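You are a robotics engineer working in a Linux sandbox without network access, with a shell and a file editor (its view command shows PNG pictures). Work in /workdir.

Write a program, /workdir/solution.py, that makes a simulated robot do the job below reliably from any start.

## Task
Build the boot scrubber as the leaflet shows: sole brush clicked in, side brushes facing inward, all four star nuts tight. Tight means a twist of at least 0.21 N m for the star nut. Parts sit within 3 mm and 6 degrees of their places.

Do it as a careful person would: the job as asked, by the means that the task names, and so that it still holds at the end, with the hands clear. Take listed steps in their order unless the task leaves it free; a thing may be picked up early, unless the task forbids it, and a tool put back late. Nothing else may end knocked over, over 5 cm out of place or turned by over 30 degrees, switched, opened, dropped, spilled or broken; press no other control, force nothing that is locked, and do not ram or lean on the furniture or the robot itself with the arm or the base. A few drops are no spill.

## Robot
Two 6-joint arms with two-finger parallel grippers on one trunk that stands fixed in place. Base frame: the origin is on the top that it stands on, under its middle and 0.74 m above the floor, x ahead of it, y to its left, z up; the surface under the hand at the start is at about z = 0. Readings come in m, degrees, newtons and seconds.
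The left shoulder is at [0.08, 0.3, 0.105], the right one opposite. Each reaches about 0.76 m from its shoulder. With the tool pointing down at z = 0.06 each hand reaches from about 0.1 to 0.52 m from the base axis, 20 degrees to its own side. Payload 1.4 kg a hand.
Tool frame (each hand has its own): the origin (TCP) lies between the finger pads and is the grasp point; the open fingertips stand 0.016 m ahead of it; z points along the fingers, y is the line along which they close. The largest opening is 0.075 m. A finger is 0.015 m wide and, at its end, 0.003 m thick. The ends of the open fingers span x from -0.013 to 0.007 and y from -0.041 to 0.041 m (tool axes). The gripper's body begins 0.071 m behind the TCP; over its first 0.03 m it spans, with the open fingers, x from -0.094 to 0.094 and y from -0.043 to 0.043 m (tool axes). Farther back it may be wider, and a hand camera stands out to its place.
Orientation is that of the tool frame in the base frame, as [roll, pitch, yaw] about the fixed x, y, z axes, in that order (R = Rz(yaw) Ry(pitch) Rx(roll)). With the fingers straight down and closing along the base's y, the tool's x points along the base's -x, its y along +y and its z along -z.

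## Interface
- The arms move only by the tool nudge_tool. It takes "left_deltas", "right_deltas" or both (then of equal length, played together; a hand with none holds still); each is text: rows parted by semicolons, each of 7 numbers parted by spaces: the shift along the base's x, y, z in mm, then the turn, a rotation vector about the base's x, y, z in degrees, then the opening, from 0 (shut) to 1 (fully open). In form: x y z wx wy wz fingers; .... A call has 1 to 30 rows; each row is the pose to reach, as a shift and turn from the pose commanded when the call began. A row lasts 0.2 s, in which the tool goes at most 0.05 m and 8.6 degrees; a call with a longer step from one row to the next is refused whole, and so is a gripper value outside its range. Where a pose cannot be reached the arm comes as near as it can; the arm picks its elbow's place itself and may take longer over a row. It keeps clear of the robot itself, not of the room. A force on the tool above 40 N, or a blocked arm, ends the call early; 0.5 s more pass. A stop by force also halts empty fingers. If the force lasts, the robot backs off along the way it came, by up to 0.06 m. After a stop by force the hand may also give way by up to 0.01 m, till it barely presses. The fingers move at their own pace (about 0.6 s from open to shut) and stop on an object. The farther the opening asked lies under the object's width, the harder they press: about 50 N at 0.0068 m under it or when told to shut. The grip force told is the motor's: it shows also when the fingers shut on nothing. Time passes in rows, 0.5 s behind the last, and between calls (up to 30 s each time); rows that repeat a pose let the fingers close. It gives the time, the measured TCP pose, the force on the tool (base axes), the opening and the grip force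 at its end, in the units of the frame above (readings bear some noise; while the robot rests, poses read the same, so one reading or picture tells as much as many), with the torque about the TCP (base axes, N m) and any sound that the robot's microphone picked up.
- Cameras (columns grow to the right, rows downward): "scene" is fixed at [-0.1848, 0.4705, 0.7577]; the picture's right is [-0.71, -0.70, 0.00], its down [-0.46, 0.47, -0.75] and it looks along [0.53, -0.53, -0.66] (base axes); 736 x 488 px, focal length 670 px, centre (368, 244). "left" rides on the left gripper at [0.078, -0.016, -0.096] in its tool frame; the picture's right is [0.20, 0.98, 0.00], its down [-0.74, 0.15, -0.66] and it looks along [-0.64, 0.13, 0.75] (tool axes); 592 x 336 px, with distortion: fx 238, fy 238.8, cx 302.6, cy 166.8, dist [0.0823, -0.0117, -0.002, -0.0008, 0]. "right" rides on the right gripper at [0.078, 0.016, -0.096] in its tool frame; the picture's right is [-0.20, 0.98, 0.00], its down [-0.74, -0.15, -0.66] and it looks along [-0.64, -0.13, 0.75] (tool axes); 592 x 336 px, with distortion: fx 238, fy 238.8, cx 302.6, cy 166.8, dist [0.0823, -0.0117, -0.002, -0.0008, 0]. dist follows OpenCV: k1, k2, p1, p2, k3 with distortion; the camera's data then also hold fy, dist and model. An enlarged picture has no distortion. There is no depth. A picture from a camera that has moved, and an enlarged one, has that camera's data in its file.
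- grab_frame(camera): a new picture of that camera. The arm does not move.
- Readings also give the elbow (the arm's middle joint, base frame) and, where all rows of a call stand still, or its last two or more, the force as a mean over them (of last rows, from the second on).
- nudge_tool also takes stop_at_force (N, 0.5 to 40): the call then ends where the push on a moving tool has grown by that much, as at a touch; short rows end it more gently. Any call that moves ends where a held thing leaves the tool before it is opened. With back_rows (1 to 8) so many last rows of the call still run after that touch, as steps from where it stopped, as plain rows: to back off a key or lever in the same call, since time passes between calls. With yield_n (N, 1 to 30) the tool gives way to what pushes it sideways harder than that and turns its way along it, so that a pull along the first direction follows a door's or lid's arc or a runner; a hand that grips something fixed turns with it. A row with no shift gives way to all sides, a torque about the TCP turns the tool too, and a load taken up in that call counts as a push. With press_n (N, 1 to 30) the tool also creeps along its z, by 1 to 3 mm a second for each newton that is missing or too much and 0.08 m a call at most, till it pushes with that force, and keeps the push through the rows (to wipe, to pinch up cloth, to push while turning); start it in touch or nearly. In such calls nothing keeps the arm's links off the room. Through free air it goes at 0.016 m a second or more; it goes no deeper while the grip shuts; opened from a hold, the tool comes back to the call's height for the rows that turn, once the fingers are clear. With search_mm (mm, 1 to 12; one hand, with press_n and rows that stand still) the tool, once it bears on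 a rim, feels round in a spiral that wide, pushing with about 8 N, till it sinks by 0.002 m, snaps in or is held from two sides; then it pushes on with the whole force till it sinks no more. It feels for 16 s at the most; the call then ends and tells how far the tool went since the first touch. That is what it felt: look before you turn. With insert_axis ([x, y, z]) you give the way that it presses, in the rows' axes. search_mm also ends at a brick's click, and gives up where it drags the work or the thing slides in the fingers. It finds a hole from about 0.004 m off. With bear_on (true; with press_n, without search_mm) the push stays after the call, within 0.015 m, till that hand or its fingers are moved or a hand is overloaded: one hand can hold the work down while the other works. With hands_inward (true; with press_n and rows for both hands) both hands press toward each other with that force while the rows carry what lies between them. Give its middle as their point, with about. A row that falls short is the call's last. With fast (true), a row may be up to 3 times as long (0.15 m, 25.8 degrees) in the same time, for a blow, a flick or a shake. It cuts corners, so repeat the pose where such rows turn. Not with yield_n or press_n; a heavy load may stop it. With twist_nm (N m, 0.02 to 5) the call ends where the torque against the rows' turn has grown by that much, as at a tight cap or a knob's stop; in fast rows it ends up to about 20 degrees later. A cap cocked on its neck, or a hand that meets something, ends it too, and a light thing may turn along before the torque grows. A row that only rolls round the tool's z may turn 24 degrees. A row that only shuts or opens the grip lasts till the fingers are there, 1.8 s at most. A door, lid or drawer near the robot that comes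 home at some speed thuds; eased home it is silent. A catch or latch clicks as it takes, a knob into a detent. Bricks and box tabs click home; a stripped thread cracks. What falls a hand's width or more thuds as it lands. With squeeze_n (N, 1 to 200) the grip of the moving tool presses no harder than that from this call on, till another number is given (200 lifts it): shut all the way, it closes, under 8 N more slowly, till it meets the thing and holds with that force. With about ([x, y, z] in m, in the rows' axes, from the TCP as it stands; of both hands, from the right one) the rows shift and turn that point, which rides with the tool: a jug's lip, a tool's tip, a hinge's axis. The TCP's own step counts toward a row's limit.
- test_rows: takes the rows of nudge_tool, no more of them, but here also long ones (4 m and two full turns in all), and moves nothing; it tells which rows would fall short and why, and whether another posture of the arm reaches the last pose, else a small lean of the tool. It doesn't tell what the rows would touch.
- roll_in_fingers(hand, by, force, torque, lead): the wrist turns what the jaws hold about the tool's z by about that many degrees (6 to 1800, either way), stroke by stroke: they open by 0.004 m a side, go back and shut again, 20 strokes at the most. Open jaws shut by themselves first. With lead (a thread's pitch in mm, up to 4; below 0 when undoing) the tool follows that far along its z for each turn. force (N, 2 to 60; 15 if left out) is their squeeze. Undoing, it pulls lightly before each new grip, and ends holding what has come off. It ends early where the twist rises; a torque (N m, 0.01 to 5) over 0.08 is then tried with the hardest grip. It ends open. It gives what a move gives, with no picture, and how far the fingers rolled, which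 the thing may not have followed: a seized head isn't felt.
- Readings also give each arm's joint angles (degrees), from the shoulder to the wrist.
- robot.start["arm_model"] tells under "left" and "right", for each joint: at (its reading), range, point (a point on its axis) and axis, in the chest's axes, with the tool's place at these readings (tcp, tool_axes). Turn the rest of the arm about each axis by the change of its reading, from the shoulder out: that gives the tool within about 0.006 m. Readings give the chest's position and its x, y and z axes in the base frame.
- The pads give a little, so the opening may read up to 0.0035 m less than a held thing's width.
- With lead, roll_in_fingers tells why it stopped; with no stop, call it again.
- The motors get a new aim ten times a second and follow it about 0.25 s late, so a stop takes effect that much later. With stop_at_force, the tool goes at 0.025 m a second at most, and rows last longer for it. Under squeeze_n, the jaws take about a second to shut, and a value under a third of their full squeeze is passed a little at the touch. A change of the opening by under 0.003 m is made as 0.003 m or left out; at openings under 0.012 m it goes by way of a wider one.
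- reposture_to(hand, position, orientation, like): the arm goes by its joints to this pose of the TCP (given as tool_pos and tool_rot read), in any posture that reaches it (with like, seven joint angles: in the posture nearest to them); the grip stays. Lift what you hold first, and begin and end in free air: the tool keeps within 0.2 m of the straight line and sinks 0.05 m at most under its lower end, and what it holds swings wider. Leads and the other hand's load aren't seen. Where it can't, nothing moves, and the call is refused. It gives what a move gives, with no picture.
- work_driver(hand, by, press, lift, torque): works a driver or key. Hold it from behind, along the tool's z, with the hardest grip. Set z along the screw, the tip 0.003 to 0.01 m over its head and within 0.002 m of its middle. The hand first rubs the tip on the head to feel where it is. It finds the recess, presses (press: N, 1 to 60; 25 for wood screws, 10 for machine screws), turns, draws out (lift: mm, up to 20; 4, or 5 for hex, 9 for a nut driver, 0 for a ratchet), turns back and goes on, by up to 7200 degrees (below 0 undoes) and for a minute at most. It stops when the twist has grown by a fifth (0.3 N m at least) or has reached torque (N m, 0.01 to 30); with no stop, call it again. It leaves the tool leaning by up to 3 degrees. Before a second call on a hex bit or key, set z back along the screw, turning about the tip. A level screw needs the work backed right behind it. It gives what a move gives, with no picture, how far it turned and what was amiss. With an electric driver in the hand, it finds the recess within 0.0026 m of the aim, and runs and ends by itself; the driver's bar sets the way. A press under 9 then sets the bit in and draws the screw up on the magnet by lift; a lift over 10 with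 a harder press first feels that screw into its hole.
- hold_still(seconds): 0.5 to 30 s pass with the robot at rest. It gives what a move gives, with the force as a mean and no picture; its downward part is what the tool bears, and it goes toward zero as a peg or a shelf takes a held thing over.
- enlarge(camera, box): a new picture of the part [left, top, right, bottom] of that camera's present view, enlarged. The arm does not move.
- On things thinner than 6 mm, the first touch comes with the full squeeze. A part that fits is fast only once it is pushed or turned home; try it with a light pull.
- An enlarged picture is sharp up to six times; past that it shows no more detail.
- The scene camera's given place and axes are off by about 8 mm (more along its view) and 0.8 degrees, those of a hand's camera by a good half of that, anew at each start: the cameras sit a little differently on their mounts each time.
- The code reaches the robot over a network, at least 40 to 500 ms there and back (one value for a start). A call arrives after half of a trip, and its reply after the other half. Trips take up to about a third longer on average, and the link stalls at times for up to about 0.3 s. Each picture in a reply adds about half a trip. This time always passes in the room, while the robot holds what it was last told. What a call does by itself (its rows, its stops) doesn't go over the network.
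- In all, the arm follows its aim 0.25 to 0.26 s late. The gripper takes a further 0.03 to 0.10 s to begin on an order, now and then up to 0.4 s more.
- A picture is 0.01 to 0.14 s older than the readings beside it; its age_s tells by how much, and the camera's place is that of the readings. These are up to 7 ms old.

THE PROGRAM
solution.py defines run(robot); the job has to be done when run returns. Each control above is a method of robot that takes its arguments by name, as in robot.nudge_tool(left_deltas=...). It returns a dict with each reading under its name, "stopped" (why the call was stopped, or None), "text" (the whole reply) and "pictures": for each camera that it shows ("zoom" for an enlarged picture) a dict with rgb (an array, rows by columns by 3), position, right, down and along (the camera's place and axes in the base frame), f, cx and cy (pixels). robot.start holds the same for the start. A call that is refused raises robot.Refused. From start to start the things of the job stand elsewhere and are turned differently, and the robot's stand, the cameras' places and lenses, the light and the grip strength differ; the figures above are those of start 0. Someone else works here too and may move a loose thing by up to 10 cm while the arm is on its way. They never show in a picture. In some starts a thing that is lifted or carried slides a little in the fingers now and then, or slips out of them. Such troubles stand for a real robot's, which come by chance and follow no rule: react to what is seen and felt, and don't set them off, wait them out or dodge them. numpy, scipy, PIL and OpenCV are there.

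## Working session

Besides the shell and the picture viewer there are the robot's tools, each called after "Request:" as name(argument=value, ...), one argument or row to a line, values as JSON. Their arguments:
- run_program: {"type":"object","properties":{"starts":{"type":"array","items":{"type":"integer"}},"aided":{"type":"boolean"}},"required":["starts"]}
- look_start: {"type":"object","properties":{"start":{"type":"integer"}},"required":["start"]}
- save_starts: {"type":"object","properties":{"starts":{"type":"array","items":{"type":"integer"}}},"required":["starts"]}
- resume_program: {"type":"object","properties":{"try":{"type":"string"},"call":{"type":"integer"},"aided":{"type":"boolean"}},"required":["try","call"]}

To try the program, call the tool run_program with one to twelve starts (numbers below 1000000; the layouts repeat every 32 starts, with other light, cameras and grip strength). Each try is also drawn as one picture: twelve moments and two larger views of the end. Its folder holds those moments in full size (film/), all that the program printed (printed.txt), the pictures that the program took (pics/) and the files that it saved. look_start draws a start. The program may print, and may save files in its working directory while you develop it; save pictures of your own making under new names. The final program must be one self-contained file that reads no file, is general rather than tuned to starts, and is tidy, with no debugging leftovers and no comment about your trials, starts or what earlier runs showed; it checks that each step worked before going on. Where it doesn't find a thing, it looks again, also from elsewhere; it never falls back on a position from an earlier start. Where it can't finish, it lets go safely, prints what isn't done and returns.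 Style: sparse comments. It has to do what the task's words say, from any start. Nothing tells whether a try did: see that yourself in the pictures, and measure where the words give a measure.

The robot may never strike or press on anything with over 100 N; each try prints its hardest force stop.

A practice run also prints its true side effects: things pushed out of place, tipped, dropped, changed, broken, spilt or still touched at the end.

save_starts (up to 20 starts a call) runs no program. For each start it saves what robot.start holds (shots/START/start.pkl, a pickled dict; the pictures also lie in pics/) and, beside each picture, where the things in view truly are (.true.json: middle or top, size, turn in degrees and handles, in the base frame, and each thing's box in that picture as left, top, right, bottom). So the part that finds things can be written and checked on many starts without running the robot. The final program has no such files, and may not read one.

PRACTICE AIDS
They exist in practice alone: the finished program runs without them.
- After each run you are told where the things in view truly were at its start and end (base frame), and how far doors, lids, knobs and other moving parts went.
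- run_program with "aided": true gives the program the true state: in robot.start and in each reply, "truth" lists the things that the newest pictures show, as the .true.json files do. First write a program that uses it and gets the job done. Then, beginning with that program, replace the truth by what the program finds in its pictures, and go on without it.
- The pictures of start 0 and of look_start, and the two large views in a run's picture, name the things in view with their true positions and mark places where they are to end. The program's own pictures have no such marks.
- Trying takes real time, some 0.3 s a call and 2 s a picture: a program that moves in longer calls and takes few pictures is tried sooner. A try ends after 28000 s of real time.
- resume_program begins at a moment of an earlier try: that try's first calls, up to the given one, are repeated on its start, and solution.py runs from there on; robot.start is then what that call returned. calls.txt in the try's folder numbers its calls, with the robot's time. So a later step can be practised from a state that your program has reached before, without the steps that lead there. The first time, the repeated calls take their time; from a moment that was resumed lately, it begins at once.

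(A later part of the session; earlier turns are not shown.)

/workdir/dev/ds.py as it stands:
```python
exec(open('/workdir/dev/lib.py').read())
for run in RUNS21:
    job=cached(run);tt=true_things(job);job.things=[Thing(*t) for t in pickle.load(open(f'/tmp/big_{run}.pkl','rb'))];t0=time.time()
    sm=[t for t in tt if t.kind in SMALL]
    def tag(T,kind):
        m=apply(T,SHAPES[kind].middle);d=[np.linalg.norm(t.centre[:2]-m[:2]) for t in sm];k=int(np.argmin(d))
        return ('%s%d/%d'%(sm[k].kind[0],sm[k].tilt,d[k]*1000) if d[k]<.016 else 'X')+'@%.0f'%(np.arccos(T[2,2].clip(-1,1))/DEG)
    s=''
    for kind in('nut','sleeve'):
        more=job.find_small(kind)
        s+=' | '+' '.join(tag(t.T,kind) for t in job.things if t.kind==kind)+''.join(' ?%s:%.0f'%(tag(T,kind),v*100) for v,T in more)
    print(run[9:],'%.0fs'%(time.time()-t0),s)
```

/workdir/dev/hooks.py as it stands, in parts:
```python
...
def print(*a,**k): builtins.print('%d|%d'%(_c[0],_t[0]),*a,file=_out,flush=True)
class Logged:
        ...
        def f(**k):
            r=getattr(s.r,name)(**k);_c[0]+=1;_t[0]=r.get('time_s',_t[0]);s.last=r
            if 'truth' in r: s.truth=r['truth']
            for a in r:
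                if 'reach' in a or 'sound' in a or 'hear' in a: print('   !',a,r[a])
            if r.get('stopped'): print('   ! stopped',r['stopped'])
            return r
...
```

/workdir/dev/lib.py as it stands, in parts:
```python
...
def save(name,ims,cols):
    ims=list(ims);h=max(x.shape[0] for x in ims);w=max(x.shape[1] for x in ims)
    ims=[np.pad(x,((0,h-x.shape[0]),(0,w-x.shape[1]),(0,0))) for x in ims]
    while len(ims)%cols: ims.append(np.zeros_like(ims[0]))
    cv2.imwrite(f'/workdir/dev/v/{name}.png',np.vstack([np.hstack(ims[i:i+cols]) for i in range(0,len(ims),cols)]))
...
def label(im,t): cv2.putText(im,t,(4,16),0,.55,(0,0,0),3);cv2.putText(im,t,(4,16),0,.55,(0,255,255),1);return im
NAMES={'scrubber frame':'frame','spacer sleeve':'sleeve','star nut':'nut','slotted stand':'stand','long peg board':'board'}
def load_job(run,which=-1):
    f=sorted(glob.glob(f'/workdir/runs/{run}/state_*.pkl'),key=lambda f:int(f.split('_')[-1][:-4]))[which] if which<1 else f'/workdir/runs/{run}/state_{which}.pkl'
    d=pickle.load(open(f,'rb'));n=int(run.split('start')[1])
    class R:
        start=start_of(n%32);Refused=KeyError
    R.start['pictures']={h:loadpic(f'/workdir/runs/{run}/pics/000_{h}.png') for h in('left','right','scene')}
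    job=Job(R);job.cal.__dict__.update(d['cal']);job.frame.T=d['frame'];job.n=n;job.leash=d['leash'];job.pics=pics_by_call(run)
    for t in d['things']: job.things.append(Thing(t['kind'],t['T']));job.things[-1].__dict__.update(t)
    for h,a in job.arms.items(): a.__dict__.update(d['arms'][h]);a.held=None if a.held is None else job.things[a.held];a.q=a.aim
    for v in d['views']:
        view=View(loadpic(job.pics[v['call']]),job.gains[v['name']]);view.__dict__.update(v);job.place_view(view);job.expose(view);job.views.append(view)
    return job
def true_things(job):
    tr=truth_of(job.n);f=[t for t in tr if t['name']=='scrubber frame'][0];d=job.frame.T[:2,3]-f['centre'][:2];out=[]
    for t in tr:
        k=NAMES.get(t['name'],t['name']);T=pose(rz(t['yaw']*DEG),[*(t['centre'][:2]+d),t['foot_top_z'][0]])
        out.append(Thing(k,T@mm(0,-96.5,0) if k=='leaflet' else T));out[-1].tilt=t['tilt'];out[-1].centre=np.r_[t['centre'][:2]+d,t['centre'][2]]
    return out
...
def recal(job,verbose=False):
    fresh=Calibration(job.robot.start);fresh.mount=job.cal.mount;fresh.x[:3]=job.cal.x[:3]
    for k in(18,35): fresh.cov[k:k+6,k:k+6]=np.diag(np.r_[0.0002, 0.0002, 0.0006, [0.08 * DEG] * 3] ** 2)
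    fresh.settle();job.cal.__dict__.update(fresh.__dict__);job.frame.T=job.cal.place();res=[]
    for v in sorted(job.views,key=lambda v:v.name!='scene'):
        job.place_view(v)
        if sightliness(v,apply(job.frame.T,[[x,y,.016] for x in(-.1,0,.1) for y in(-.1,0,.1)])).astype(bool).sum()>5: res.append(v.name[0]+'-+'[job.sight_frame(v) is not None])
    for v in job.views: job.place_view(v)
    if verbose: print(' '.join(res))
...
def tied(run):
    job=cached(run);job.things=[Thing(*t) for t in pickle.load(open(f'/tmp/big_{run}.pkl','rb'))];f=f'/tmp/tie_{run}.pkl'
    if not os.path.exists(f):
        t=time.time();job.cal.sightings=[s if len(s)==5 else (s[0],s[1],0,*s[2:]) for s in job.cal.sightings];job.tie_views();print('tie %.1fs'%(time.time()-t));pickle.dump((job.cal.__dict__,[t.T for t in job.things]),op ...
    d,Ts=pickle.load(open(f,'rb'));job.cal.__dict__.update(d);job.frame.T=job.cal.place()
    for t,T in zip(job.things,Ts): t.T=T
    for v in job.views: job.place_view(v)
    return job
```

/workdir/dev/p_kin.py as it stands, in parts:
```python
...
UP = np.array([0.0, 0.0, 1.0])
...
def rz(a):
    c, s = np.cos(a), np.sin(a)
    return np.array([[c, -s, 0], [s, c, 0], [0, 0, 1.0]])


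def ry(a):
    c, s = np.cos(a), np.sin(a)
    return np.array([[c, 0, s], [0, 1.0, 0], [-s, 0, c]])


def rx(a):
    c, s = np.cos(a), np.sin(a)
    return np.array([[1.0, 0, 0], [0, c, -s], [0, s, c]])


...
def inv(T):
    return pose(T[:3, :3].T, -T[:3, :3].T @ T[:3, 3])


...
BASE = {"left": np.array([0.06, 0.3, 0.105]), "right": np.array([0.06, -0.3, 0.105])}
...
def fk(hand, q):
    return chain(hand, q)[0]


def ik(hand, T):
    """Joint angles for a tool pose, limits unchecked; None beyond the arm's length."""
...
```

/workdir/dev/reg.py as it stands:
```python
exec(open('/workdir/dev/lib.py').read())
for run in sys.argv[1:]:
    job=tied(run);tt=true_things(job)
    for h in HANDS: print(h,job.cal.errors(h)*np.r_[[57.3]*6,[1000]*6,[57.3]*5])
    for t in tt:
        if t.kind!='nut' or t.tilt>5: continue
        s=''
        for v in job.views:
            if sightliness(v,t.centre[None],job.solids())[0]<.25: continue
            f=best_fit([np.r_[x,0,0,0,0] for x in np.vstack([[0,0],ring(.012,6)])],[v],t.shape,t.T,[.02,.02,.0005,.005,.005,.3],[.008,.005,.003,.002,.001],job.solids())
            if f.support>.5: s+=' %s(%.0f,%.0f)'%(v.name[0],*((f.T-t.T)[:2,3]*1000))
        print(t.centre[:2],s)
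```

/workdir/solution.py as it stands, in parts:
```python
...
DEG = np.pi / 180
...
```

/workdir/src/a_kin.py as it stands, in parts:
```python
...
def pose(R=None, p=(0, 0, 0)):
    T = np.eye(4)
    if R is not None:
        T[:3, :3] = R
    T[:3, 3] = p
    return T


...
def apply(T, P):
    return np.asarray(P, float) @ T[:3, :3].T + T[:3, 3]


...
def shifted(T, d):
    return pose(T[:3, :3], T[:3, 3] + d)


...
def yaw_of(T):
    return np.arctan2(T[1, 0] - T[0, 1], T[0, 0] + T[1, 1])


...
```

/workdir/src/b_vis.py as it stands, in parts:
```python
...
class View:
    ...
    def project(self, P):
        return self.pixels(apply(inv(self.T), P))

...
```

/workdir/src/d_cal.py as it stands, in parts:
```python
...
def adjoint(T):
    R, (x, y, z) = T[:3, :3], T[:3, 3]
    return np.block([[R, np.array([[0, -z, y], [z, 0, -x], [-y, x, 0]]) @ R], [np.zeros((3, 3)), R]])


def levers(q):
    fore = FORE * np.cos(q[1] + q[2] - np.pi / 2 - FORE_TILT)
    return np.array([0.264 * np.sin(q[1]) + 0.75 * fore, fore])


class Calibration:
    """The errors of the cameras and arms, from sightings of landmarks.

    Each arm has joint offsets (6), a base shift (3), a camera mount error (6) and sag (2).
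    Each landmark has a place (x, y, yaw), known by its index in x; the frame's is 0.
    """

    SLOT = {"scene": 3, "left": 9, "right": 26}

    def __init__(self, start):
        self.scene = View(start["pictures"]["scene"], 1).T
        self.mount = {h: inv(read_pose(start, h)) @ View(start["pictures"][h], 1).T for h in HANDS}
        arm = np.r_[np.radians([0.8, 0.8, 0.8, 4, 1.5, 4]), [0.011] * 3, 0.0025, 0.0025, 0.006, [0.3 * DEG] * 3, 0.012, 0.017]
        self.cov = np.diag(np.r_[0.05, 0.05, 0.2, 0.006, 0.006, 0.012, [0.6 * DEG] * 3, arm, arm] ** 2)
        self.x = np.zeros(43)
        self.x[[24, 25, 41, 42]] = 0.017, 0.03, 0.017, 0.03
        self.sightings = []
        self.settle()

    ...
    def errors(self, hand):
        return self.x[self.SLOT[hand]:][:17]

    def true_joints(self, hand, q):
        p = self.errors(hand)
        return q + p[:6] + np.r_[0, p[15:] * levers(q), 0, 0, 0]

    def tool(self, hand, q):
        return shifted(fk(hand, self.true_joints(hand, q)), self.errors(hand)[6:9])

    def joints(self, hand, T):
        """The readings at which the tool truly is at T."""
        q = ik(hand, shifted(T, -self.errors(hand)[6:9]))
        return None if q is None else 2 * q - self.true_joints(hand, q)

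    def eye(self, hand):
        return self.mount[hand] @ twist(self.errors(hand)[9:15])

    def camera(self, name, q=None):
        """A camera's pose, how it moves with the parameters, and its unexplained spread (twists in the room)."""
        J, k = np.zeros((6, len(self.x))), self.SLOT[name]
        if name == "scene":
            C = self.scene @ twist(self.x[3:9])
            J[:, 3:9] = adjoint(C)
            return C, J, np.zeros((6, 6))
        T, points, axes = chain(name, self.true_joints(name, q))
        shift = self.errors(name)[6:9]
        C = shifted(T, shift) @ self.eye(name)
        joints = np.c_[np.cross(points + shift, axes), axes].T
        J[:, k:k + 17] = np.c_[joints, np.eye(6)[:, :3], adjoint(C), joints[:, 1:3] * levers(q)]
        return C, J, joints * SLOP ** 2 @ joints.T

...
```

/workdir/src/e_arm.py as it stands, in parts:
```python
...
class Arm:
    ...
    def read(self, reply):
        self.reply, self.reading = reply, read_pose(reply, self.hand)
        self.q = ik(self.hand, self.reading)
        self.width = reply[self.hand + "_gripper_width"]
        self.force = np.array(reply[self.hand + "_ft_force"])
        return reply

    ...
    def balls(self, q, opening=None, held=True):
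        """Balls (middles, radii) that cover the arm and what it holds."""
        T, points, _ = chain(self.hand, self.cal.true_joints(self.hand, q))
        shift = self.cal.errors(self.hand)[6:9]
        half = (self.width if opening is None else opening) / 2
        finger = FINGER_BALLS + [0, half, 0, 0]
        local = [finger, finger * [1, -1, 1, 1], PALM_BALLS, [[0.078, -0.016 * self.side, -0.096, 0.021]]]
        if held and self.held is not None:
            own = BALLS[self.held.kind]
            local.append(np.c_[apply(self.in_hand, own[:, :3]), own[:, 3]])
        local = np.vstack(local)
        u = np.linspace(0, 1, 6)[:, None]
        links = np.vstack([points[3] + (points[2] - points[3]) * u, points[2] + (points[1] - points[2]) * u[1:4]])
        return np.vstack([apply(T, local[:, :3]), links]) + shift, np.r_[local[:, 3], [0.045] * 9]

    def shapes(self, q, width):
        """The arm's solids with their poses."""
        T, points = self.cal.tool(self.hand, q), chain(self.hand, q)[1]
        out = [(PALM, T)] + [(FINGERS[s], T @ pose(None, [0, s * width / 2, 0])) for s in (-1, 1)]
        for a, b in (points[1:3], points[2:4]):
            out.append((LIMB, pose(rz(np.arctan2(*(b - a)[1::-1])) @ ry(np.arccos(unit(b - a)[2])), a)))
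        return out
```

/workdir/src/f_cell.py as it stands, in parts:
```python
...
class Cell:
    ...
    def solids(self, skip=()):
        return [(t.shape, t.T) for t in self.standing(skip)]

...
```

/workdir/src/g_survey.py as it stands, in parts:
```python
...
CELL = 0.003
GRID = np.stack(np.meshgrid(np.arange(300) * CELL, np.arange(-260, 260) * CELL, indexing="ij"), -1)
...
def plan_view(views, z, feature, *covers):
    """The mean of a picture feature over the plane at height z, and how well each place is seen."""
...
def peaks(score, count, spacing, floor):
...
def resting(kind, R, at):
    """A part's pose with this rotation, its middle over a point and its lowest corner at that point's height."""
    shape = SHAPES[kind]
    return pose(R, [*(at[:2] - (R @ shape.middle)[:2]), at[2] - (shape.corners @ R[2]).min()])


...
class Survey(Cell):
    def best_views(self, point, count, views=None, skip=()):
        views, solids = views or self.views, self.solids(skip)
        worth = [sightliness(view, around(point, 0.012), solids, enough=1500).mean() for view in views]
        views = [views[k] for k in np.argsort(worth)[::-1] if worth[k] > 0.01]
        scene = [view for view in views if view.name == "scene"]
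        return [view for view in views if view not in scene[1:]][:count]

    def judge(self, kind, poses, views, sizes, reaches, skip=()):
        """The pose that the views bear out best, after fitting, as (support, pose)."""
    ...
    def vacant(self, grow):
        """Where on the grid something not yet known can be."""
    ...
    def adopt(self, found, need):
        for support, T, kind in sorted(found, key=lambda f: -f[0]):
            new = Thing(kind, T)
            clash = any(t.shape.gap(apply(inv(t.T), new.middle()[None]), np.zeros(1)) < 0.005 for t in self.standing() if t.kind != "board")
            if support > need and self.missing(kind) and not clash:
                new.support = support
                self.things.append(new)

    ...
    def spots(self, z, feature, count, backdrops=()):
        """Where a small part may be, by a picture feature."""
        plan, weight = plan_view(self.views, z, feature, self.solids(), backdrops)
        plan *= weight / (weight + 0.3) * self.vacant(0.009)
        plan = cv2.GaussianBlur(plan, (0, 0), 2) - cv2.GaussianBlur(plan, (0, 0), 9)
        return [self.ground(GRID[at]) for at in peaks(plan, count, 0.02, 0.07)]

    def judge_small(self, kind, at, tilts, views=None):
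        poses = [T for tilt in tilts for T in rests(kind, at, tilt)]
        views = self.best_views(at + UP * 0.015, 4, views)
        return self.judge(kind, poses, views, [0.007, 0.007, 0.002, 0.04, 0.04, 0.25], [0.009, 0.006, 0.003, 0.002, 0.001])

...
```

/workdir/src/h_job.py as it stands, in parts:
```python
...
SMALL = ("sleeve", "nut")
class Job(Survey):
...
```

```bash
cd /workdir && python3 - <<'E'
import re
p='src/d_cal.py';s=open(p).read()
s=s.replace("a camera mount error (6) and sag (2).","a camera mount error (6), sag (2) and a base tilt (2).")
s=s.replace('"right": 26}','"right": 28}')
s=s.replace("[0.3 * DEG] * 3, 0.012, 0.017]\n","[0.3 * DEG] * 3,\n                    0.012, 0.017, [0.25 * DEG] * 2]\n")
s=s.replace("""        self.x = np.zeros(43)
        self.x[[24, 25, 41, 42]] = 0.017, 0.03, 0.017, 0.03
""","""        self.x = np.r_[np.zeros(9), np.tile(np.r_[np.zeros(15), 0.017, 0.03, 0, -0.72 * DEG], 2)]
""")
s=s.replace("[:17]","[:19]").replace("p[15:] * levers","p[15:17] * levers")
s=s.replace("""    def tool(self, hand, q):
        return shifted(fk(hand, self.true_joints(hand, q)), self.errors(hand)[6:9])
""","""    def base(self, hand):
        p = self.errors(hand)
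        R = rx(p[17]) @ ry(p[18])
        return pose(R, BASE[hand] - R @ BASE[hand] + p[6:9])

    def chain(self, hand, q):
        """The true tool pose, joint points and joint axes at these readings."""
        B, (T, points, axes) = self.base(hand), chain(hand, self.true_joints(hand, q))
        return B @ T, apply(B, points), axes @ B[:3, :3].T

    def tool(self, hand, q):
        return self.base(hand) @ fk(hand, self.true_joints(hand, q))
""")
s=s.replace("ik(hand, shifted(T, -self.errors(hand)[6:9]))","ik(hand, inv(self.base(hand)) @ T)")
s=s.replace("""        T, points, axes = chain(name, self.true_joints(name, q))
        shift = self.errors(name)[6:9]
        C = shifted(T, shift) @ self.eye(name)
        joints = np.c_[np.cross(points + shift, axes), axes].T
        J[:, k:k + 17] = np.c_[joints, np.eye(6)[:, :3], adjoint(C), joints[:, 1:3] * levers(q)]
""","""        T, points, axes = self.chain(name, q)
        C, joints = T @ self.eye(name), np.c_[np.cross(points, axes), axes].T
        foot = adjoint(pose(None, points[0]))
        J[:, k:k + 19] = np.c_[joints, foot[:, :3], adjoint(C), joints[:, 1:3] * levers(q), foot[:, 3:5]]
""")
open(p,'w').write(s)
p='src/e_arm.py';s=open(p).read()
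s=s.replace("""        T, points, _ = chain(self.hand, self.cal.true_joints(self.hand, q))
        shift = self.cal.errors(self.hand)[6:9]
""","""        T, points, _ = self.cal.chain(self.hand, q)
""").replace("links]) + shift,","links]),")
s=s.replace("T, points = self.cal.tool(self.hand, q), chain(self.hand, q)[1]","T, points, _ = self.cal.chain(self.hand, q)")
open(p,'w').write(s)
p='dev/lib.py';s=open(p).read()
s=s.replace("job=Job(R);job.cal.__dict__.update(d['cal']);","job=Job(R);job.cal.__dict__.update(upgrade(d['cal']));")
s=s.replace("def load_job(","""def upgrade(c):
    if len(c['x'])==43:
        c=dict(c);keep=np.r_[0:26,28:45];x=np.zeros(47);x[keep]=c['x'];cov=np.eye(47)*1e-6;cov[np.ix_(keep,keep)]=c['cov'];c.update(x=x,mean=x.copy(),cov=cov,prior=np.linalg.inv(cov),sightings=[])
    return c
def load_job(""")
s=s.replace("for k in(18,35)","for k in(18,37)")
s=s.replace("job.cal.sightings=[s if len(s)==5 else (s[0],s[1],0,*s[2:]) for s in job.cal.sightings];","")
open(p,'w').write(s)
p='dev/hooks.py';s=open(p).read()
s=s.replace("[57.3]*5]","[57.3]*7]");open(p,'w').write(s)
p='dev/reg.py';s=open(p).read()
s=s.replace("[57.3]*5]","[57.3]*7]");open(p,'w').write(s)
E
rm -f /tmp/cal_* /tmp/big_* /tmp/tie_* /tmp/sights.pkl; time python3 dev/dl.py
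```

```text
l+ l+ l+ r+ r+ r+ r+ r+ r+ l+ l+ l+ l+ r+ r+ r+ r+ r+ r+
0 11s boar 0.66(6mm-1) X0.55 | leaf 0.74 7mm+0 | side 0.89(6mm-0) 0.80(5mm-1) X0.42 | sole 0.68(4mm-1) X0.55 | stan 0.64(5mm-0) X0.44
l+ l+ l+ l+ l+ l+ r+ r+ l+ l+ l+ l+ l+ r+ r+ r+
11 11s boar 0.75(1mm+1) X0.58 | leaf 0.78 6mm+1 | side 0.92(4mm+2) 0.87(12mm+0) X0.66 | sole 0.72(5mm+0) X0.50 | stan 0.72(8mm+0) X0.52
s+ l+ l+ l+ l+ r+ r+ r+ l+ l+ l+ l+ r+ r+ r+ r+
15 11s boar 0.70(0mm+0) X0.57 | leaf 0.78 7mm+0 | side 0.91(5mm+0) 0.89(1mm+0) X0.63 | sole 0.62(2mm+1) X0.41 | stan 0.74(4mm+0) X0.45
l+ l+ l+ l+ r+ r+ r+ l+ l+ l+ l+ l+ l+ l+ r+ r+ r+
19 12s boar 0.61(4mm-0) X0.53 | leaf 0.76 11mm-1 | side 0.88(5mm-0) 0.87(4mm-1) X0.58 | sole 0.56(9mm-0) X0.41 | stan 0.65(5mm-0) X0.42
s+ l+ l+ l+ r+ r+ r+ l+ l+ l+ r+ r+ r+ r+
20 11s boar 0.61(4mm-1) X0.53 | leaf 0.74 5mm-1 | side 0.89(5mm-0) 0.88(3mm+0) X0.52 | sole 0.63(2mm-0) X0.39 | stan 0.69(2mm-0) X0.44
s+ l+ l+ l+ r+ r+ r+ l+ l+ l+ l+ r+ r+ r+ r+
22 11s boar 0.73(4mm+0) X0.70 | leaf 0.77 14mm-1 | side 0.90(2mm-0) X0.79 | sole 0.76(1mm+0) X0.43 | stan 0.69(0mm+1) X0.36
s+ l+ l+ l+ r+ r+ r+ l+ l+ l+ l+ l+ r+ r+ r+ r+
3 11s boar 0.68(3mm-0) X0.59 | leaf 0.74 7mm-1 | side 0.92(2mm-1) 0.90(3mm+0) X0.53 | sole 0.76(1mm-0) X0.55 | stan 0.74(1mm-0) X0.40
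s+ l+ l+ l+ r+ r+ l+ l+ l+ l+ r+ r+ r+ r+
30 10s boar 0.69(1mm+1) X0.59 | leaf 0.81 6mm-1 | side 0.91(3mm+0) 0.87(6mm+1) X0.59 | sole 0.66(2mm+0) X0.43 | stan 0.72(6mm+0) X0.33
s+ l+ l+ l+ r+ r+ r+ l+ l+ l+ l+ l+ r+ r+
31 11s boar 0.68(1mm+0) X0.47 | leaf 0.81 4mm+0 | side 0.86(2mm+0) 0.78(1mm+0) X0.32 | sole 0.58(2mm+0) X0.37 | stan 0.70(2mm-0) X0.43
s+ l+ l+ l+ r+ r+ r+ r+ l+ l+ l+ l+ r+ r+ r+ r+ r+ r+ r+
4 11s boar 0.67(3mm-0) X0.56 | leaf 0.78 3mm-1 | side 0.87(1mm-1) 0.86(1mm-1) X0.47 | sole 0.67(4mm-0) X0.45 | stan 0.75(2mm-0) X0.44
s+ l+ l+ l+ r+ r+ r+ l+ l+ l+ l+ l+ r+ r+ r+ r+
6 10s boar 0.68(3mm-0) X0.56 | leaf 0.77 3mm+0 | side 0.87(3mm+0) 0.80(2mm-1) X0.62 | sole 0.60(2mm+0) X0.37 | stan 0.70(2mm-0) X0.41
s+ l+ l+ r+ r+ r+ l+ l+ l+ l+ r+ r+ r+ r+
7 10s boar 0.70(2mm+0) X0.56 | leaf 0.75 5mm+0 | side 0.90(3mm+0) 0.80(2mm-1) X0.55 | sole 0.60(2mm-0) X0.45 | stan 0.73(2mm-0) X0.42  File "<stdin>", line 13
    ""","""    def base(self, hand):
        ^^^^^^^^^^^^^^^^^^^^^^^^^^^^
SyntaxError: invalid syntax. Perhaps you forgot a comma?

real	2m28.935s
user	2m26.838s
sys	0m3.605s
```

```bash
cd /workdir && python3 - <<'E'
import re
p='src/d_cal.py';s=open(p).read()
s=s.replace("a camera mount error (6) and sag (2).","a camera mount error (6), sag (2) and a base tilt (2).")
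s=s.replace('"right": 26}','"right": 28}')
s=s.replace("[0.3 * DEG] * 3, 0.012, 0.017]\n","[0.3 * DEG] * 3,\n                    0.012, 0.017, [0.25 * DEG] * 2]\n")
s=s.replace('''        self.x = np.zeros(43)
        self.x[[24, 25, 41, 42]] = 0.017, 0.03, 0.017, 0.03
''','''        self.x = np.r_[np.zeros(9), np.tile(np.r_[np.zeros(15), 0.017, 0.03, 0, -0.72 * DEG], 2)]
''')
s=s.replace("[:17]","[:19]").replace("p[15:] * levers","p[15:17] * levers")
s=s.replace('''    def tool(self, hand, q):
        return shifted(fk(hand, self.true_joints(hand, q)), self.errors(hand)[6:9])
''','''    def base(self, hand):
        p = self.errors(hand)
        R = rx(p[17]) @ ry(p[18])
        return pose(R, BASE[hand] - R @ BASE[hand] + p[6:9])

    def chain(self, hand, q):
        """The true tool pose, joint points and joint axes at these readings."""
        B, (T, points, axes) = self.base(hand), chain(hand, self.true_joints(hand, q))
        return B @ T, apply(B, points), axes @ B[:3, :3].T

    def tool(self, hand, q):
        return self.base(hand) @ fk(hand, self.true_joints(hand, q))
''')
s=s.replace("ik(hand, shifted(T, -self.errors(hand)[6:9]))","ik(hand, inv(self.base(hand)) @ T)")
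s=s.replace('''        T, points, axes = chain(name, self.true_joints(name, q))
        shift = self.errors(name)[6:9]
        C = shifted(T, shift) @ self.eye(name)
        joints = np.c_[np.cross(points + shift, axes), axes].T
        J[:, k:k + 17] = np.c_[joints, np.eye(6)[:, :3], adjoint(C), joints[:, 1:3] * levers(q)]
''','''        T, points, axes = self.chain(name, q)
        C, joints = T @ self.eye(name), np.c_[np.cross(points, axes), axes].T
        foot = adjoint(pose(None, points[0]))
        J[:, k:k + 19] = np.c_[joints, foot[:, :3], adjoint(C), joints[:, 1:3] * levers(q), foot[:, 3:5]]
''')
open(p,'w').write(s)
p='src/e_arm.py';s=open(p).read()
s=s.replace('''        T, points, _ = chain(self.hand, self.cal.true_joints(self.hand, q))
        shift = self.cal.errors(self.hand)[6:9]
''','''        T, points, _ = self.cal.chain(self.hand, q)
''').replace("links]) + shift,","links]),")
s=s.replace("T, points = self.cal.tool(self.hand, q), chain(self.hand, q)[1]","T, points, _ = self.cal.chain(self.hand, q)")
open(p,'w').write(s)
p='dev/lib.py';s=open(p).read()
s=s.replace("job=Job(R);job.cal.__dict__.update(d['cal']);","job=Job(R);job.cal.__dict__.update(upgrade(d['cal']));")
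s=s.replace("def load_job(",'''def upgrade(c):
    if len(c['x'])==43:
        c=dict(c);keep=np.r_[0:26,28:45];x=np.zeros(47);x[keep]=c['x'];cov=np.eye(47)*1e-6;cov[np.ix_(keep,keep)]=c['cov'];c.update(x=x,mean=x.copy(),cov=cov,prior=np.linalg.inv(cov),sightings=[])
    return c
def load_job(''')
s=s.replace("for k in(18,35)","for k in(18,37)")
s=s.replace("job.cal.sightings=[s if len(s)==5 else (s[0],s[1],0,*s[2:]) for s in job.cal.sightings];","")
open(p,'w').write(s)
p='dev/hooks.py';s=open(p).read()
s=s.replace("[57.3]*5]","[57.3]*7]");open(p,'w').write(s)
p='dev/reg.py';s=open(p).read()
s=s.replace("[57.3]*5]","[57.3]*7]");open(p,'w').write(s)
E
rm -f /tmp/cal_* /tmp/big_* /tmp/tie_* /tmp/sights.pkl; time python3 dev/dl.py
```

```text
l+ l+ l+ r+ r+ r+ r+ r+ r+ l+ l+ l+ l+ r+ r+ r+ r+ r+ r+
0 11s boar 0.66(4mm-0) X0.54 | leaf 0.74 9mm+1 | side 0.88(3mm-0) 0.66(4mm-1) X0.50 | sole 0.68(4mm-1) X0.55 | stan 0.65(6mm-0) X0.41
l+ l+ l+ l+ l+ l+ r+ l+ l+ l+ l+ l+ r+ r+ r+
11 11s boar 0.75(3mm+1) X0.59 | leaf 0.75 5mm+1 | side 0.92(2mm+1) 0.88(5mm+1) X0.34 | sole 0.69(7mm+0) X0.50 | stan 0.73(2mm-0) X0.52
s+ l+ l+ l+ r+ r+ r+ l+ l+ l+ l+ r+ r+ r+ r+
15 11s boar 0.70(1mm+0) X0.57 | leaf 0.78 12mm+0 | side 0.91(3mm+0) 0.89(2mm+0) X0.63 | sole 0.62(2mm+1) X0.41 | stan 0.74(3mm+0) X0.44
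l+ l+ l+ l+ r+ r+ r+ l+ l+ l+ l+ l+ l+ l+ r+ r+ r+
19 12s boar 0.62(3mm-0) X0.58 | leaf 0.78 10mm-1 | side 0.88(6mm-0) 0.88(2mm-0) X0.59 | sole 0.60(10mm-1) X0.41 | stan 0.73(9mm-0) X0.42
s+ l+ l+ l+ r+ r+ r+ l+ l+ l+ r+ r+ r+ r+
20 11s boar 0.63(1mm-1) X0.52 | leaf 0.72 6mm-1 | side 0.88(4mm+0) 0.86(2mm-0) X0.52 | sole 0.64(2mm-0) X0.42 | stan 0.71(3mm-0) X0.44
s+ l+ l+ l+ r+ r+ r+ l+ l+ l+ l+ r+ r+ r+ r+
22 11s boar 0.73(2mm+0) X0.70 | leaf 0.79 13mm-1 | side 0.91(1mm+0) X0.85 | sole 0.76(1mm+0) X0.49 | stan 0.70(2mm+0) X0.36
s+ l+ l+ l+ r+ r+ r+ l+ l+ l+ l+ l+ r+ r+ r+ r+
3 11s boar 0.68(2mm-0) X0.58 | leaf 0.72 7mm-1 | side 0.92(1mm-1) 0.90(2mm+0) X0.49 | sole 0.75(2mm-0) X0.55 | stan 0.74(2mm-0) X0.40
s+ l+ l+ l+ r+ r+ l+ l+ l+ l+ r+ r+ r+ r+
30 10s boar 0.70(2mm+1) X0.58 | leaf 0.81 5mm-0 | side 0.91(2mm+0) 0.87(3mm+1) X0.55 | sole 0.65(1mm-0) X0.44 | stan 0.70(3mm+0) X0.29
s+ l+ l+ l+ r+ r+ r+ l+ l+ l+ l+ l+ r+ r+
31 11s boar 0.68(1mm+0) X0.49 | leaf 0.79 4mm+0 | side 0.89(2mm+0) 0.88(1mm-0) X0.33 | sole 0.67(2mm+0) X0.39 | stan 0.71(1mm-0) X0.42
s+ l+ l+ l+ r+ r+ r+ r+ l+ l+ l+ l+ r+ r+ r+ r+ r+ r+ r+
4 12s boar 0.68(3mm-0) X0.57 | leaf 0.78 3mm-0 | side 0.87(1mm-1) 0.85(0mm-1) X0.51 | sole 0.64(3mm-1) X0.44 | stan 0.75(2mm-0) X0.44
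s+ l+ l+ l+ r+ r+ r+ l+ l+ l+ l+ l+ r+ r+ r+ r+
6 11s boar 0.67(3mm-0) X0.57 | leaf 0.77 4mm+0 | side 0.87(2mm+0) 0.80(2mm-0) X0.48 | sole 0.63(2mm+0) X0.38 | stan 0.71(3mm-0) X0.40
s+ l+ l+ r+ r+ r+ l+ l+ l+ l+ r+ r+ r+ r+
7 10s boar 0.70(1mm+0) X0.57 | leaf 0.78 10mm+0 | side 0.90(2mm+0) 0.79(1mm-0) X0.54 | sole 0.60(1mm+0) X0.45 | stan 0.73(1mm-0) X0.42
real	2m28.361s
user	2m26.412s
sys	0m3.476s
```

```bash
cd /workdir && (time python3 dev/ds.py > /tmp/ds.txt 2>&1 &) ; time python3 dev/reg.py 021_start0 021_start11 021_start19 021_start30 021_start4 021_start6; sleep 60; cat /tmp/ds.txt
```

```text
tie 9.2s
left [  0.13   0.52  -0.72  -3.34   0.14   0.31 -15.25   1.94  -1.65  -0.09   0.13   0.05  -0.14  -0.03   0.01   0.88   1.33   0.2   -0.89]
right [ 0.11  0.7  -0.18  3.54 -0.84 -0.76 14.97  1.28 -5.04  0.06  0.13 -0.65 -0.07 -0.01 -0.03  0.56  1.43 -0.16 -1.26]
[ 0.55 -0.17]  l(-1,-2) r(2,-1) r(1,1) s(2,-1) r(1,1) r(2,-2) r(14,1) r(-1,-1)
[ 0.64 -0.38]  r(1,-3) r(2,-0) s(3,-3) r(5,2) r(4,-2)
[ 0.32 -0.26]  l(-2,-2) r(-0,-1) r(1,-0) s(-0,-0) s(0,-0) l(1,-2) l(1,0) r(-1,0) r(-1,0)
tie 10.3s
left [-0.52  0.4  -0.41  3.45  1.75  0.3   4.57  5.74 -6.11 -0.05  0.11 -0.42  0.03  0.08  0.09  0.22  1.27  0.19 -0.96]
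right [-0.41  0.09 -0.01  2.61  1.97  0.32  3.82  3.71 -4.47  0.11  0.09  0.13 -0.04  0.07  0.01  1.04  1.68 -0.22 -0.86]
[ 0.45 -0.45]  r(5,-1) r(4,-0) r(3,-1) r(3,-3)
[ 0.41 -0.12]  l(-1,-1) l(0,-0) l(3,1) l(0,1) l(1,1) l(-2,0) r(2,0) r(1,1) l(-1,2) l(1,3) l(3,1) r(1,1) r(1,1) r(1,1)
[ 0.23 -0.31]  l(2,-0) r(1,-0) s(1,0) l(1,-1) l(2,0) r(1,0) r(1,-0)
tie 8.9s
left [ 0.93  0.38 -0.08 -2.23 -2.89 -0.21 -2.76 -0.71 -0.18 -0.04  0.12  0.2  -0.07 -0.07 -0.04  0.71  1.63  0.34 -1.06]
right [-0.71  0.5  -0.21  0.88  1.84  2.28  8.5  -8.79 -3.68  0.04  0.09  0.11 -0.17  0.03  0.01  0.41  1.42 -0.47 -1.11]
[ 0.49 -0.08]  l(2,-3) l(2,-2) s(1,-0) s(1,-0) l(0,-0) l(1,-3) l(2,-1) r(1,1)
[ 0.29 -0.21]  l(-1,-0) l(-0,-2) l(-1,-2) l(1,-2) l(-2,-2) l(1,-0) r(-1,-0) l(1,-0) l(-1,-1) l(0,-1) l(1,-0) l(1,-2) r(-1,1) r(0,-0) r(-1,1)
[ 0.57 -0.25]  r(-2,-1) r(2,-1) r(0,0) s(1,-1) s(1,-1) l(1,-5) r(2,-0) r(1,-0)
[ 0.38 -0.35]  r(-0,-2) r(0,-1) r(-0,-0) l(2,-4) r(-0,-0)
tie 6.0s
left [ 0.23  0.64 -0.2   1.19  0.26 -0.4   5.01  1.92 -2.94 -0.05  0.19  0.27 -0.16  0.04  0.05  0.99  1.33  0.25 -1.19]
right [-0.1   0.52 -0.31 -1.47  1.09 -0.82 -2.24  0.81 -2.4  -0.02  0.08 -0.02 -0.04 -0.09 -0.07  0.92  1.46 -0.29 -1.14]
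[0.4  0.11]  l(-1,1) l(-2,1) l(-0,1) r(-2,1) r(-1,2) s(-1,1) s(-1,1) r(0,1) r(1,2) r(-1,0)
[ 0.34 -0.27]  r(1,1) r(2,1) s(2,1) s(2,1) l(2,-0) r(2,-0)
[ 0.42 -0.3 ]  r(1,1) r(2,1) s(2,1) s(2,1) l(2,0) r(2,-0) r(2,-0)
[ 0.59 -0.37]  r(2,1) r(4,2) r(5,1) s(2,2) s(3,2) r(3,1)
tie 4.7s
left [-0.83  0.42 -0.32 -0.29  1.46 -3.21 -2.39 -5.35 -1.77 -0.07  0.08 -0.51 -0.06 -0.06 -0.02  1.1   1.36  0.   -0.82]
right [ 0.5   0.65 -0.14 -0.53 -1.99  3.82 -5.99 -9.23  1.41  0.15  0.13 -0.63 -0.14  0.18  0.09  1.01  1.57 -0.12 -0.9 ]
[ 0.22 -0.15]  l(-4,-2) r(-1,-1) r(-2,-0) s(-2,-1) s(-2,-1) s(-2,-1) s(-2,-1) l(-2,-3) l(0,-0)
[0.52 0.1 ]  l(-1,-3) l(-2,-3) r(2,-3) r(-1,2) s(-0,-1) l(0,-2) l(0,-2) l(1,1) l(0,-2) r(-1,2) r(1,1) r(-2,0) r(4,3)
[ 0.32 -0.17]  l(-3,-2) l(-4,-2) r(-2,-0) s(-2,-1) s(-2,-1) l(0,0) r(-2,-2)
[ 0.16 -0.12]  l(-4,-1) r(-2,1) s(-2,1) s(-2,1) s(-2,0) s(-2,1) l(-2,-2) r(-2,1)
tie 5.1s
left [-0.62  0.55 -0.52 -1.48  1.53 -3.71 -8.47  3.   -2.48 -0.13  0.12 -0.39 -0.17 -0.14 -0.07  0.79  1.28  0.05 -1.  ]
right [ 0.19  0.39 -0.54 -1.   -1.4  -2.13 -8.01  2.7  -2.08 -0.07  0.03 -0.13 -0.01 -0.01  0.02  0.75  1.07 -0.12 -0.82]
[ 0.39 -0.42]  r(1,-3) r(1,-3) s(0,-1) s(-0,-1) r(1,-3) r(2,-3) r(1,-2)
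[ 0.55 -0.07]  l(2,-1) l(0,-2) l(-0,1) r(1,1) s(1,-0) s(1,-0) l(1,-1) l(1,-1) r(2,-0)
[ 0.58 -0.36]  r(2,-3) r(2,-2) r(1,-2) s(0,-1) r(2,-3) r(2,-3)
[ 0.42 -0.2 ]  l(0,-2) r(0,-0) r(1,-1) r(-1,-1) r(1,-1) r(1,-2) s(1,-1) s(1,-1) s(1,-1) s(1,-1) l(0,-1) l(2,-3) l(3,-4) r(0,-1) r(1,-0) r(1,-1)
0 11s  | n0/0@0 n0/3@0 n0/1@0 ?n0/11@180:68 ?n41/1@44:63 ?n0/9@180:62 | s0/7@0 s0/4@0 s0/3@0 s0/4@0
11 15s  | n0/3@0 n0/3@0 n0/5@0 ?n46/3@44:60 ?n46/11@180:48 | s0/9@1 s0/2@0 s0/2@0 ?X@90:69 ?s0/4@0:58 ?n46/14@90:57 ?n46/10@89:54 ?X@90:53 ?X@90:50 ?X@89:45 ?X@89:45 ?X@90:44
15 8s  | n0/1@0 n0/2@0 n0/2@0 ?n90/2@90:66 ?X@0:44 | s0/2@0 s0/3@0 s0/2@0 s0/1@0
19 12s  | n0/4@0 n0/0@0 n0/3@0 n0/7@0 | s0/4@1 s0/2@0 ?s0/9@1:59 ?X@1:53 ?X@90:48 ?X@90:47 ?X@90:45 ?X@89:44 ?X@90:42 ?X@0:40
20 5s  | X@0 n0/0@0 n0/2@0 n0/1@0 | s0/1@1 s0/0@0 s0/1@0 s0/4@0
22 5s  | n0/0@0 n0/1@0 n0/0@0 n0/0@0 | s0/0@0 s0/0@1 s0/0@0 s0/2@0
3 5s  | n0/1@0 n0/1@0 n0/1@0 n0/0@0 | s0/0@1 s0/0@0 s0/0@1 s0/1@1
30 10s  | n0/2@0 n0/2@0 n0/1@0 n0/3@0 | s0/2@1 s0/1@0 s0/2@1 ?X@90:58 ?X@0:56 ?X@90:53 ?X@91:52 ?X@1:51 ?X@90:50 ?X@90:47 ?X@89:41
31 10s  | n0/1@0 n0/1@0 n0/1@0 n0/1@0 | s0/0@0 s0/1@0 s0/0@0 ?s90/0@90:73 ?X@0:51 ?X@91:49 ?X@90:45 ?s90/12@90:44 ?X@90:43
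4 5s  | n0/1@0 n0/1@0 n0/1@0 n0/2@0 | s0/1@1 s0/2@0 s0/2@0 s0/1@0
6 5s  | n0/1@0 n0/2@0 n0/1@0 n0/1@0 | s0/1@0 s0/1@0 s0/1@0 s0/1@1
7 9s  | n0/0@1 n0/2@0 ?n0/7@0:68 ?n90/1@90:60 ?n0/7@0:57 ?n0/13@0:46 | s0/0@0 s0/1@0 s0/0@0 s0/0@0
real	1m10.663s
user	1m9.823s
sys	0m0.274s

real	1m43.921s
user	1m42.716s
sys	0m1.116s
```

```bash
cd /workdir && sed -i 's/0, -0.72 \* DEG/0, -0.85 * DEG/' src/d_cal.py && cat > dev/ly.py <<'E'
exec(open('/workdir/dev/lib.py').read())
ims=[]
for run in ('021_start19','021_start30','021_start31'):
    job=tied(run);tt=true_things(job)
    t=[t for t in tt if t.kind=='sleeve' and t.tilt>45][0];print(run,t.centre,yaw_of(t.T)/DEG)
    row=[]
    for v in job.best_views(t.centre,5):
        u=v.project(t.centre[None])[0];s=int(.05*v.f[0]/np.linalg.norm(v.T[:3,3]-t.centre))
        im=cv2.getRectSubPix(v.rgb[:,:,::-1].copy(),(2*s,2*s),tuple(map(float,u)));row.append(label(cv2.resize(im,(240,240),interpolation=cv2.INTER_CUBIC),v.name+' %d'%s))
    while len(row)<5: row.append(np.zeros((240,240,3),np.uint8))
    plan,w=plan_view(job.views,.009,oddness,job.solids(),job.solids());i,j=int(t.centre[0]/CELL),int(t.centre[1]/CELL)+260
    row.append(cv2.cvtColor(cv2.resize((plan[i-30:i+30,j-30:j+30]*255).astype(np.uint8),(240,240)),cv2.COLOR_GRAY2BGR));print(w[i,j],job.vacant(.009)[i,j]);ims+=row
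save('ly',ims,6)
E
python3 dev/ly.py
```

```text
021_start19 [ 0.45 -0.23  0.01] -93.0
5.2285337 1.0
021_start30 [ 0.56 -0.43  0.01] -94.0
4.415161 1.0
tie 6.8s
021_start31 [0.44 0.09 0.01] 58.00000000000001
6.8155184 1.0
```

View /workdir/dev/v/ly.png

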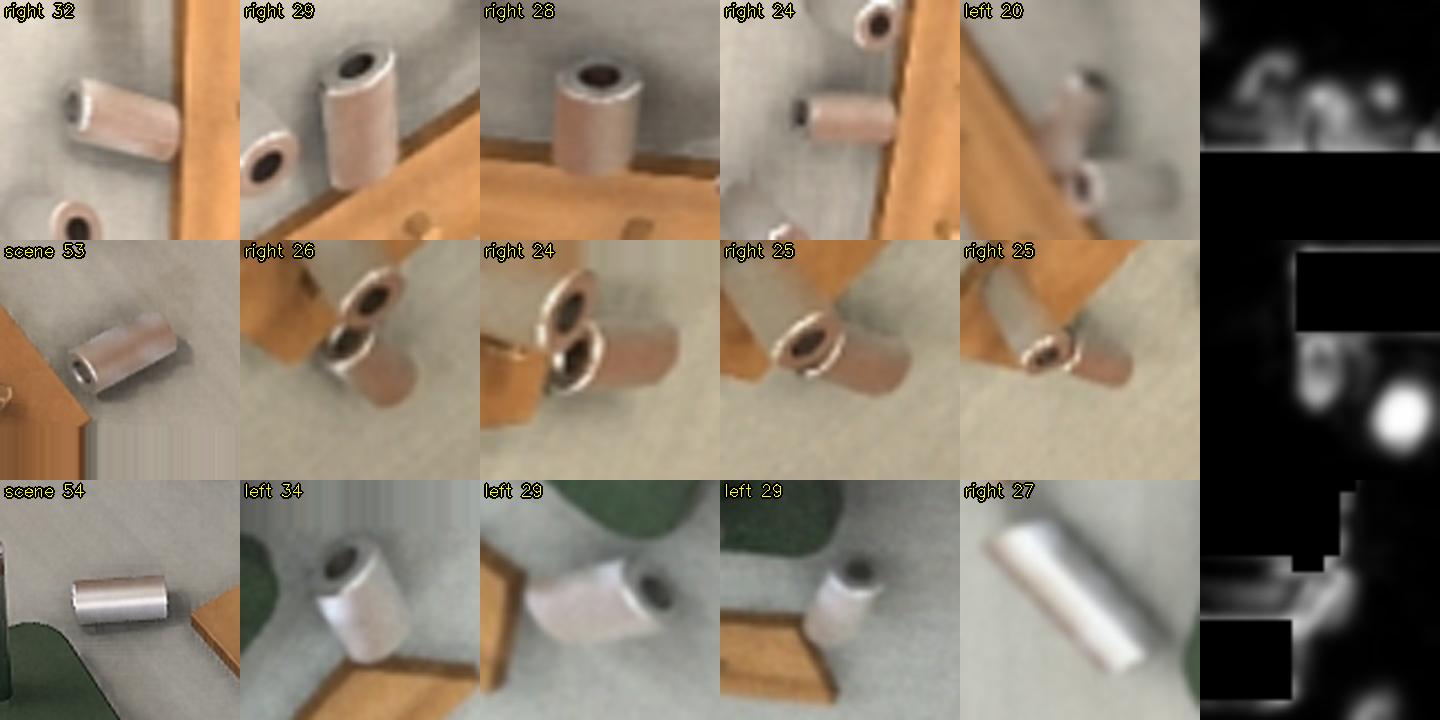

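```bash
cd /workdir && cat > dev/ly.py <<'E'
exec(open('/workdir/dev/lib.py').read())
for run in ('021_start19','021_start30','021_start31'):
    job=tied(run);tt=true_things(job)
    t=[t for t in tt if t.kind=='sleeve' and t.tilt>45][0]
    for k in('nut','sleeve'):
        job.adopt([(*job.judge_small(k, at, [0]), k) for at in (job.spots(0.012, darkness, 9) if k == "nut" else job.spots(0.04, boredness, 9))],.62)
    print(run,[x.kind for x in job.things if x.kind in SMALL])
    plan, weight = plan_view(job.views, .009, boredness, job.solids())
    plan *= weight / (weight + 0.3) * job.vacant(0.001)
    plan = cv2.GaussianBlur(plan, (0, 0), 1) - cv2.GaussianBlur(plan, (0, 0), 9)
    for at in peaks(plan,8,.02,.02):
        p=np.r_[GRID[at],0];t0=time.time()
        poses=[resting('sleeve',rz(a)@ry(np.pi/2),p+rz(a)[:,0]*.019) for a in np.arange(12)*np.pi/6]
        s,T=job.judge('sleeve',poses,job.best_views(p+UP*.009,4),[0.004, 0.004, 0.002, 0.04, 0.04, 0.25], [0.007, 0.005, 0.003, 0.002, 0.001])
        print('  %.2f'%plan[at],'d %.0f'%(np.linalg.norm(GRID[at]-t.centre[:2])*1000),'sup %.2f'%s,'err %.0f'%(np.linalg.norm(apply(T,[0,0,.019])-t.centre)*1000),'%.1fs'%(time.time()-t0))
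E
python3 dev/ly.py
```

```text
021_start19 ['nut', 'nut', 'nut', 'nut', 'sleeve', 'sleeve', 'sleeve']
  0.47 d 20 sup 0.80 err 1 0.4s
  0.24 d 188 sup 0.41 err 167 0.6s
  0.20 d 59 sup 0.51 err 67 0.6s
  0.16 d 25 sup 0.55 err 34 0.7s
  0.16 d 471 sup 0.54 err 483 0.5s
  0.15 d 137 sup 0.41 err 115 0.6s
  0.15 d 90 sup 0.26 err 107 0.6s
  0.14 d 181 sup 0.54 err 197 0.5s
021_start30 ['nut', 'nut', 'nut', 'nut', 'sleeve', 'sleeve', 'sleeve']
  0.59 d 79 sup 0.54 err 61 0.6s
  0.40 d 15 sup 0.73 err 4 0.4s
  0.32 d 56 sup 0.61 err 38 0.5s
  0.29 d 541 sup 0.48 err 532 0.6s
  0.28 d 794 sup 0.48 err 800 0.4s
  0.25 d 126 sup 0.64 err 108 0.7s
  0.25 d 270 sup 0.60 err 250 0.8s
  0.24 d 529 sup 0.46 err 516 0.6s
021_start31 ['nut', 'nut', 'nut', 'nut', 'sleeve', 'sleeve', 'sleeve']
  0.39 d 681 sup 0.48 err 679 0.2s
  0.32 d 316 sup 0.59 err 336 0.5s
  0.31 d 20 sup 0.74 err 1 0.8s
  0.27 d 266 sup 0.39 err 258 0.6s
  0.20 d 189 sup 0.57 err 178 0.5s
  0.19 d 420 sup 0.08 err 408 0.6s
  0.17 d 245 sup 0.52 err 227 0.5s
  0.16 d 303 sup 0.46 err 285 0.6s
```

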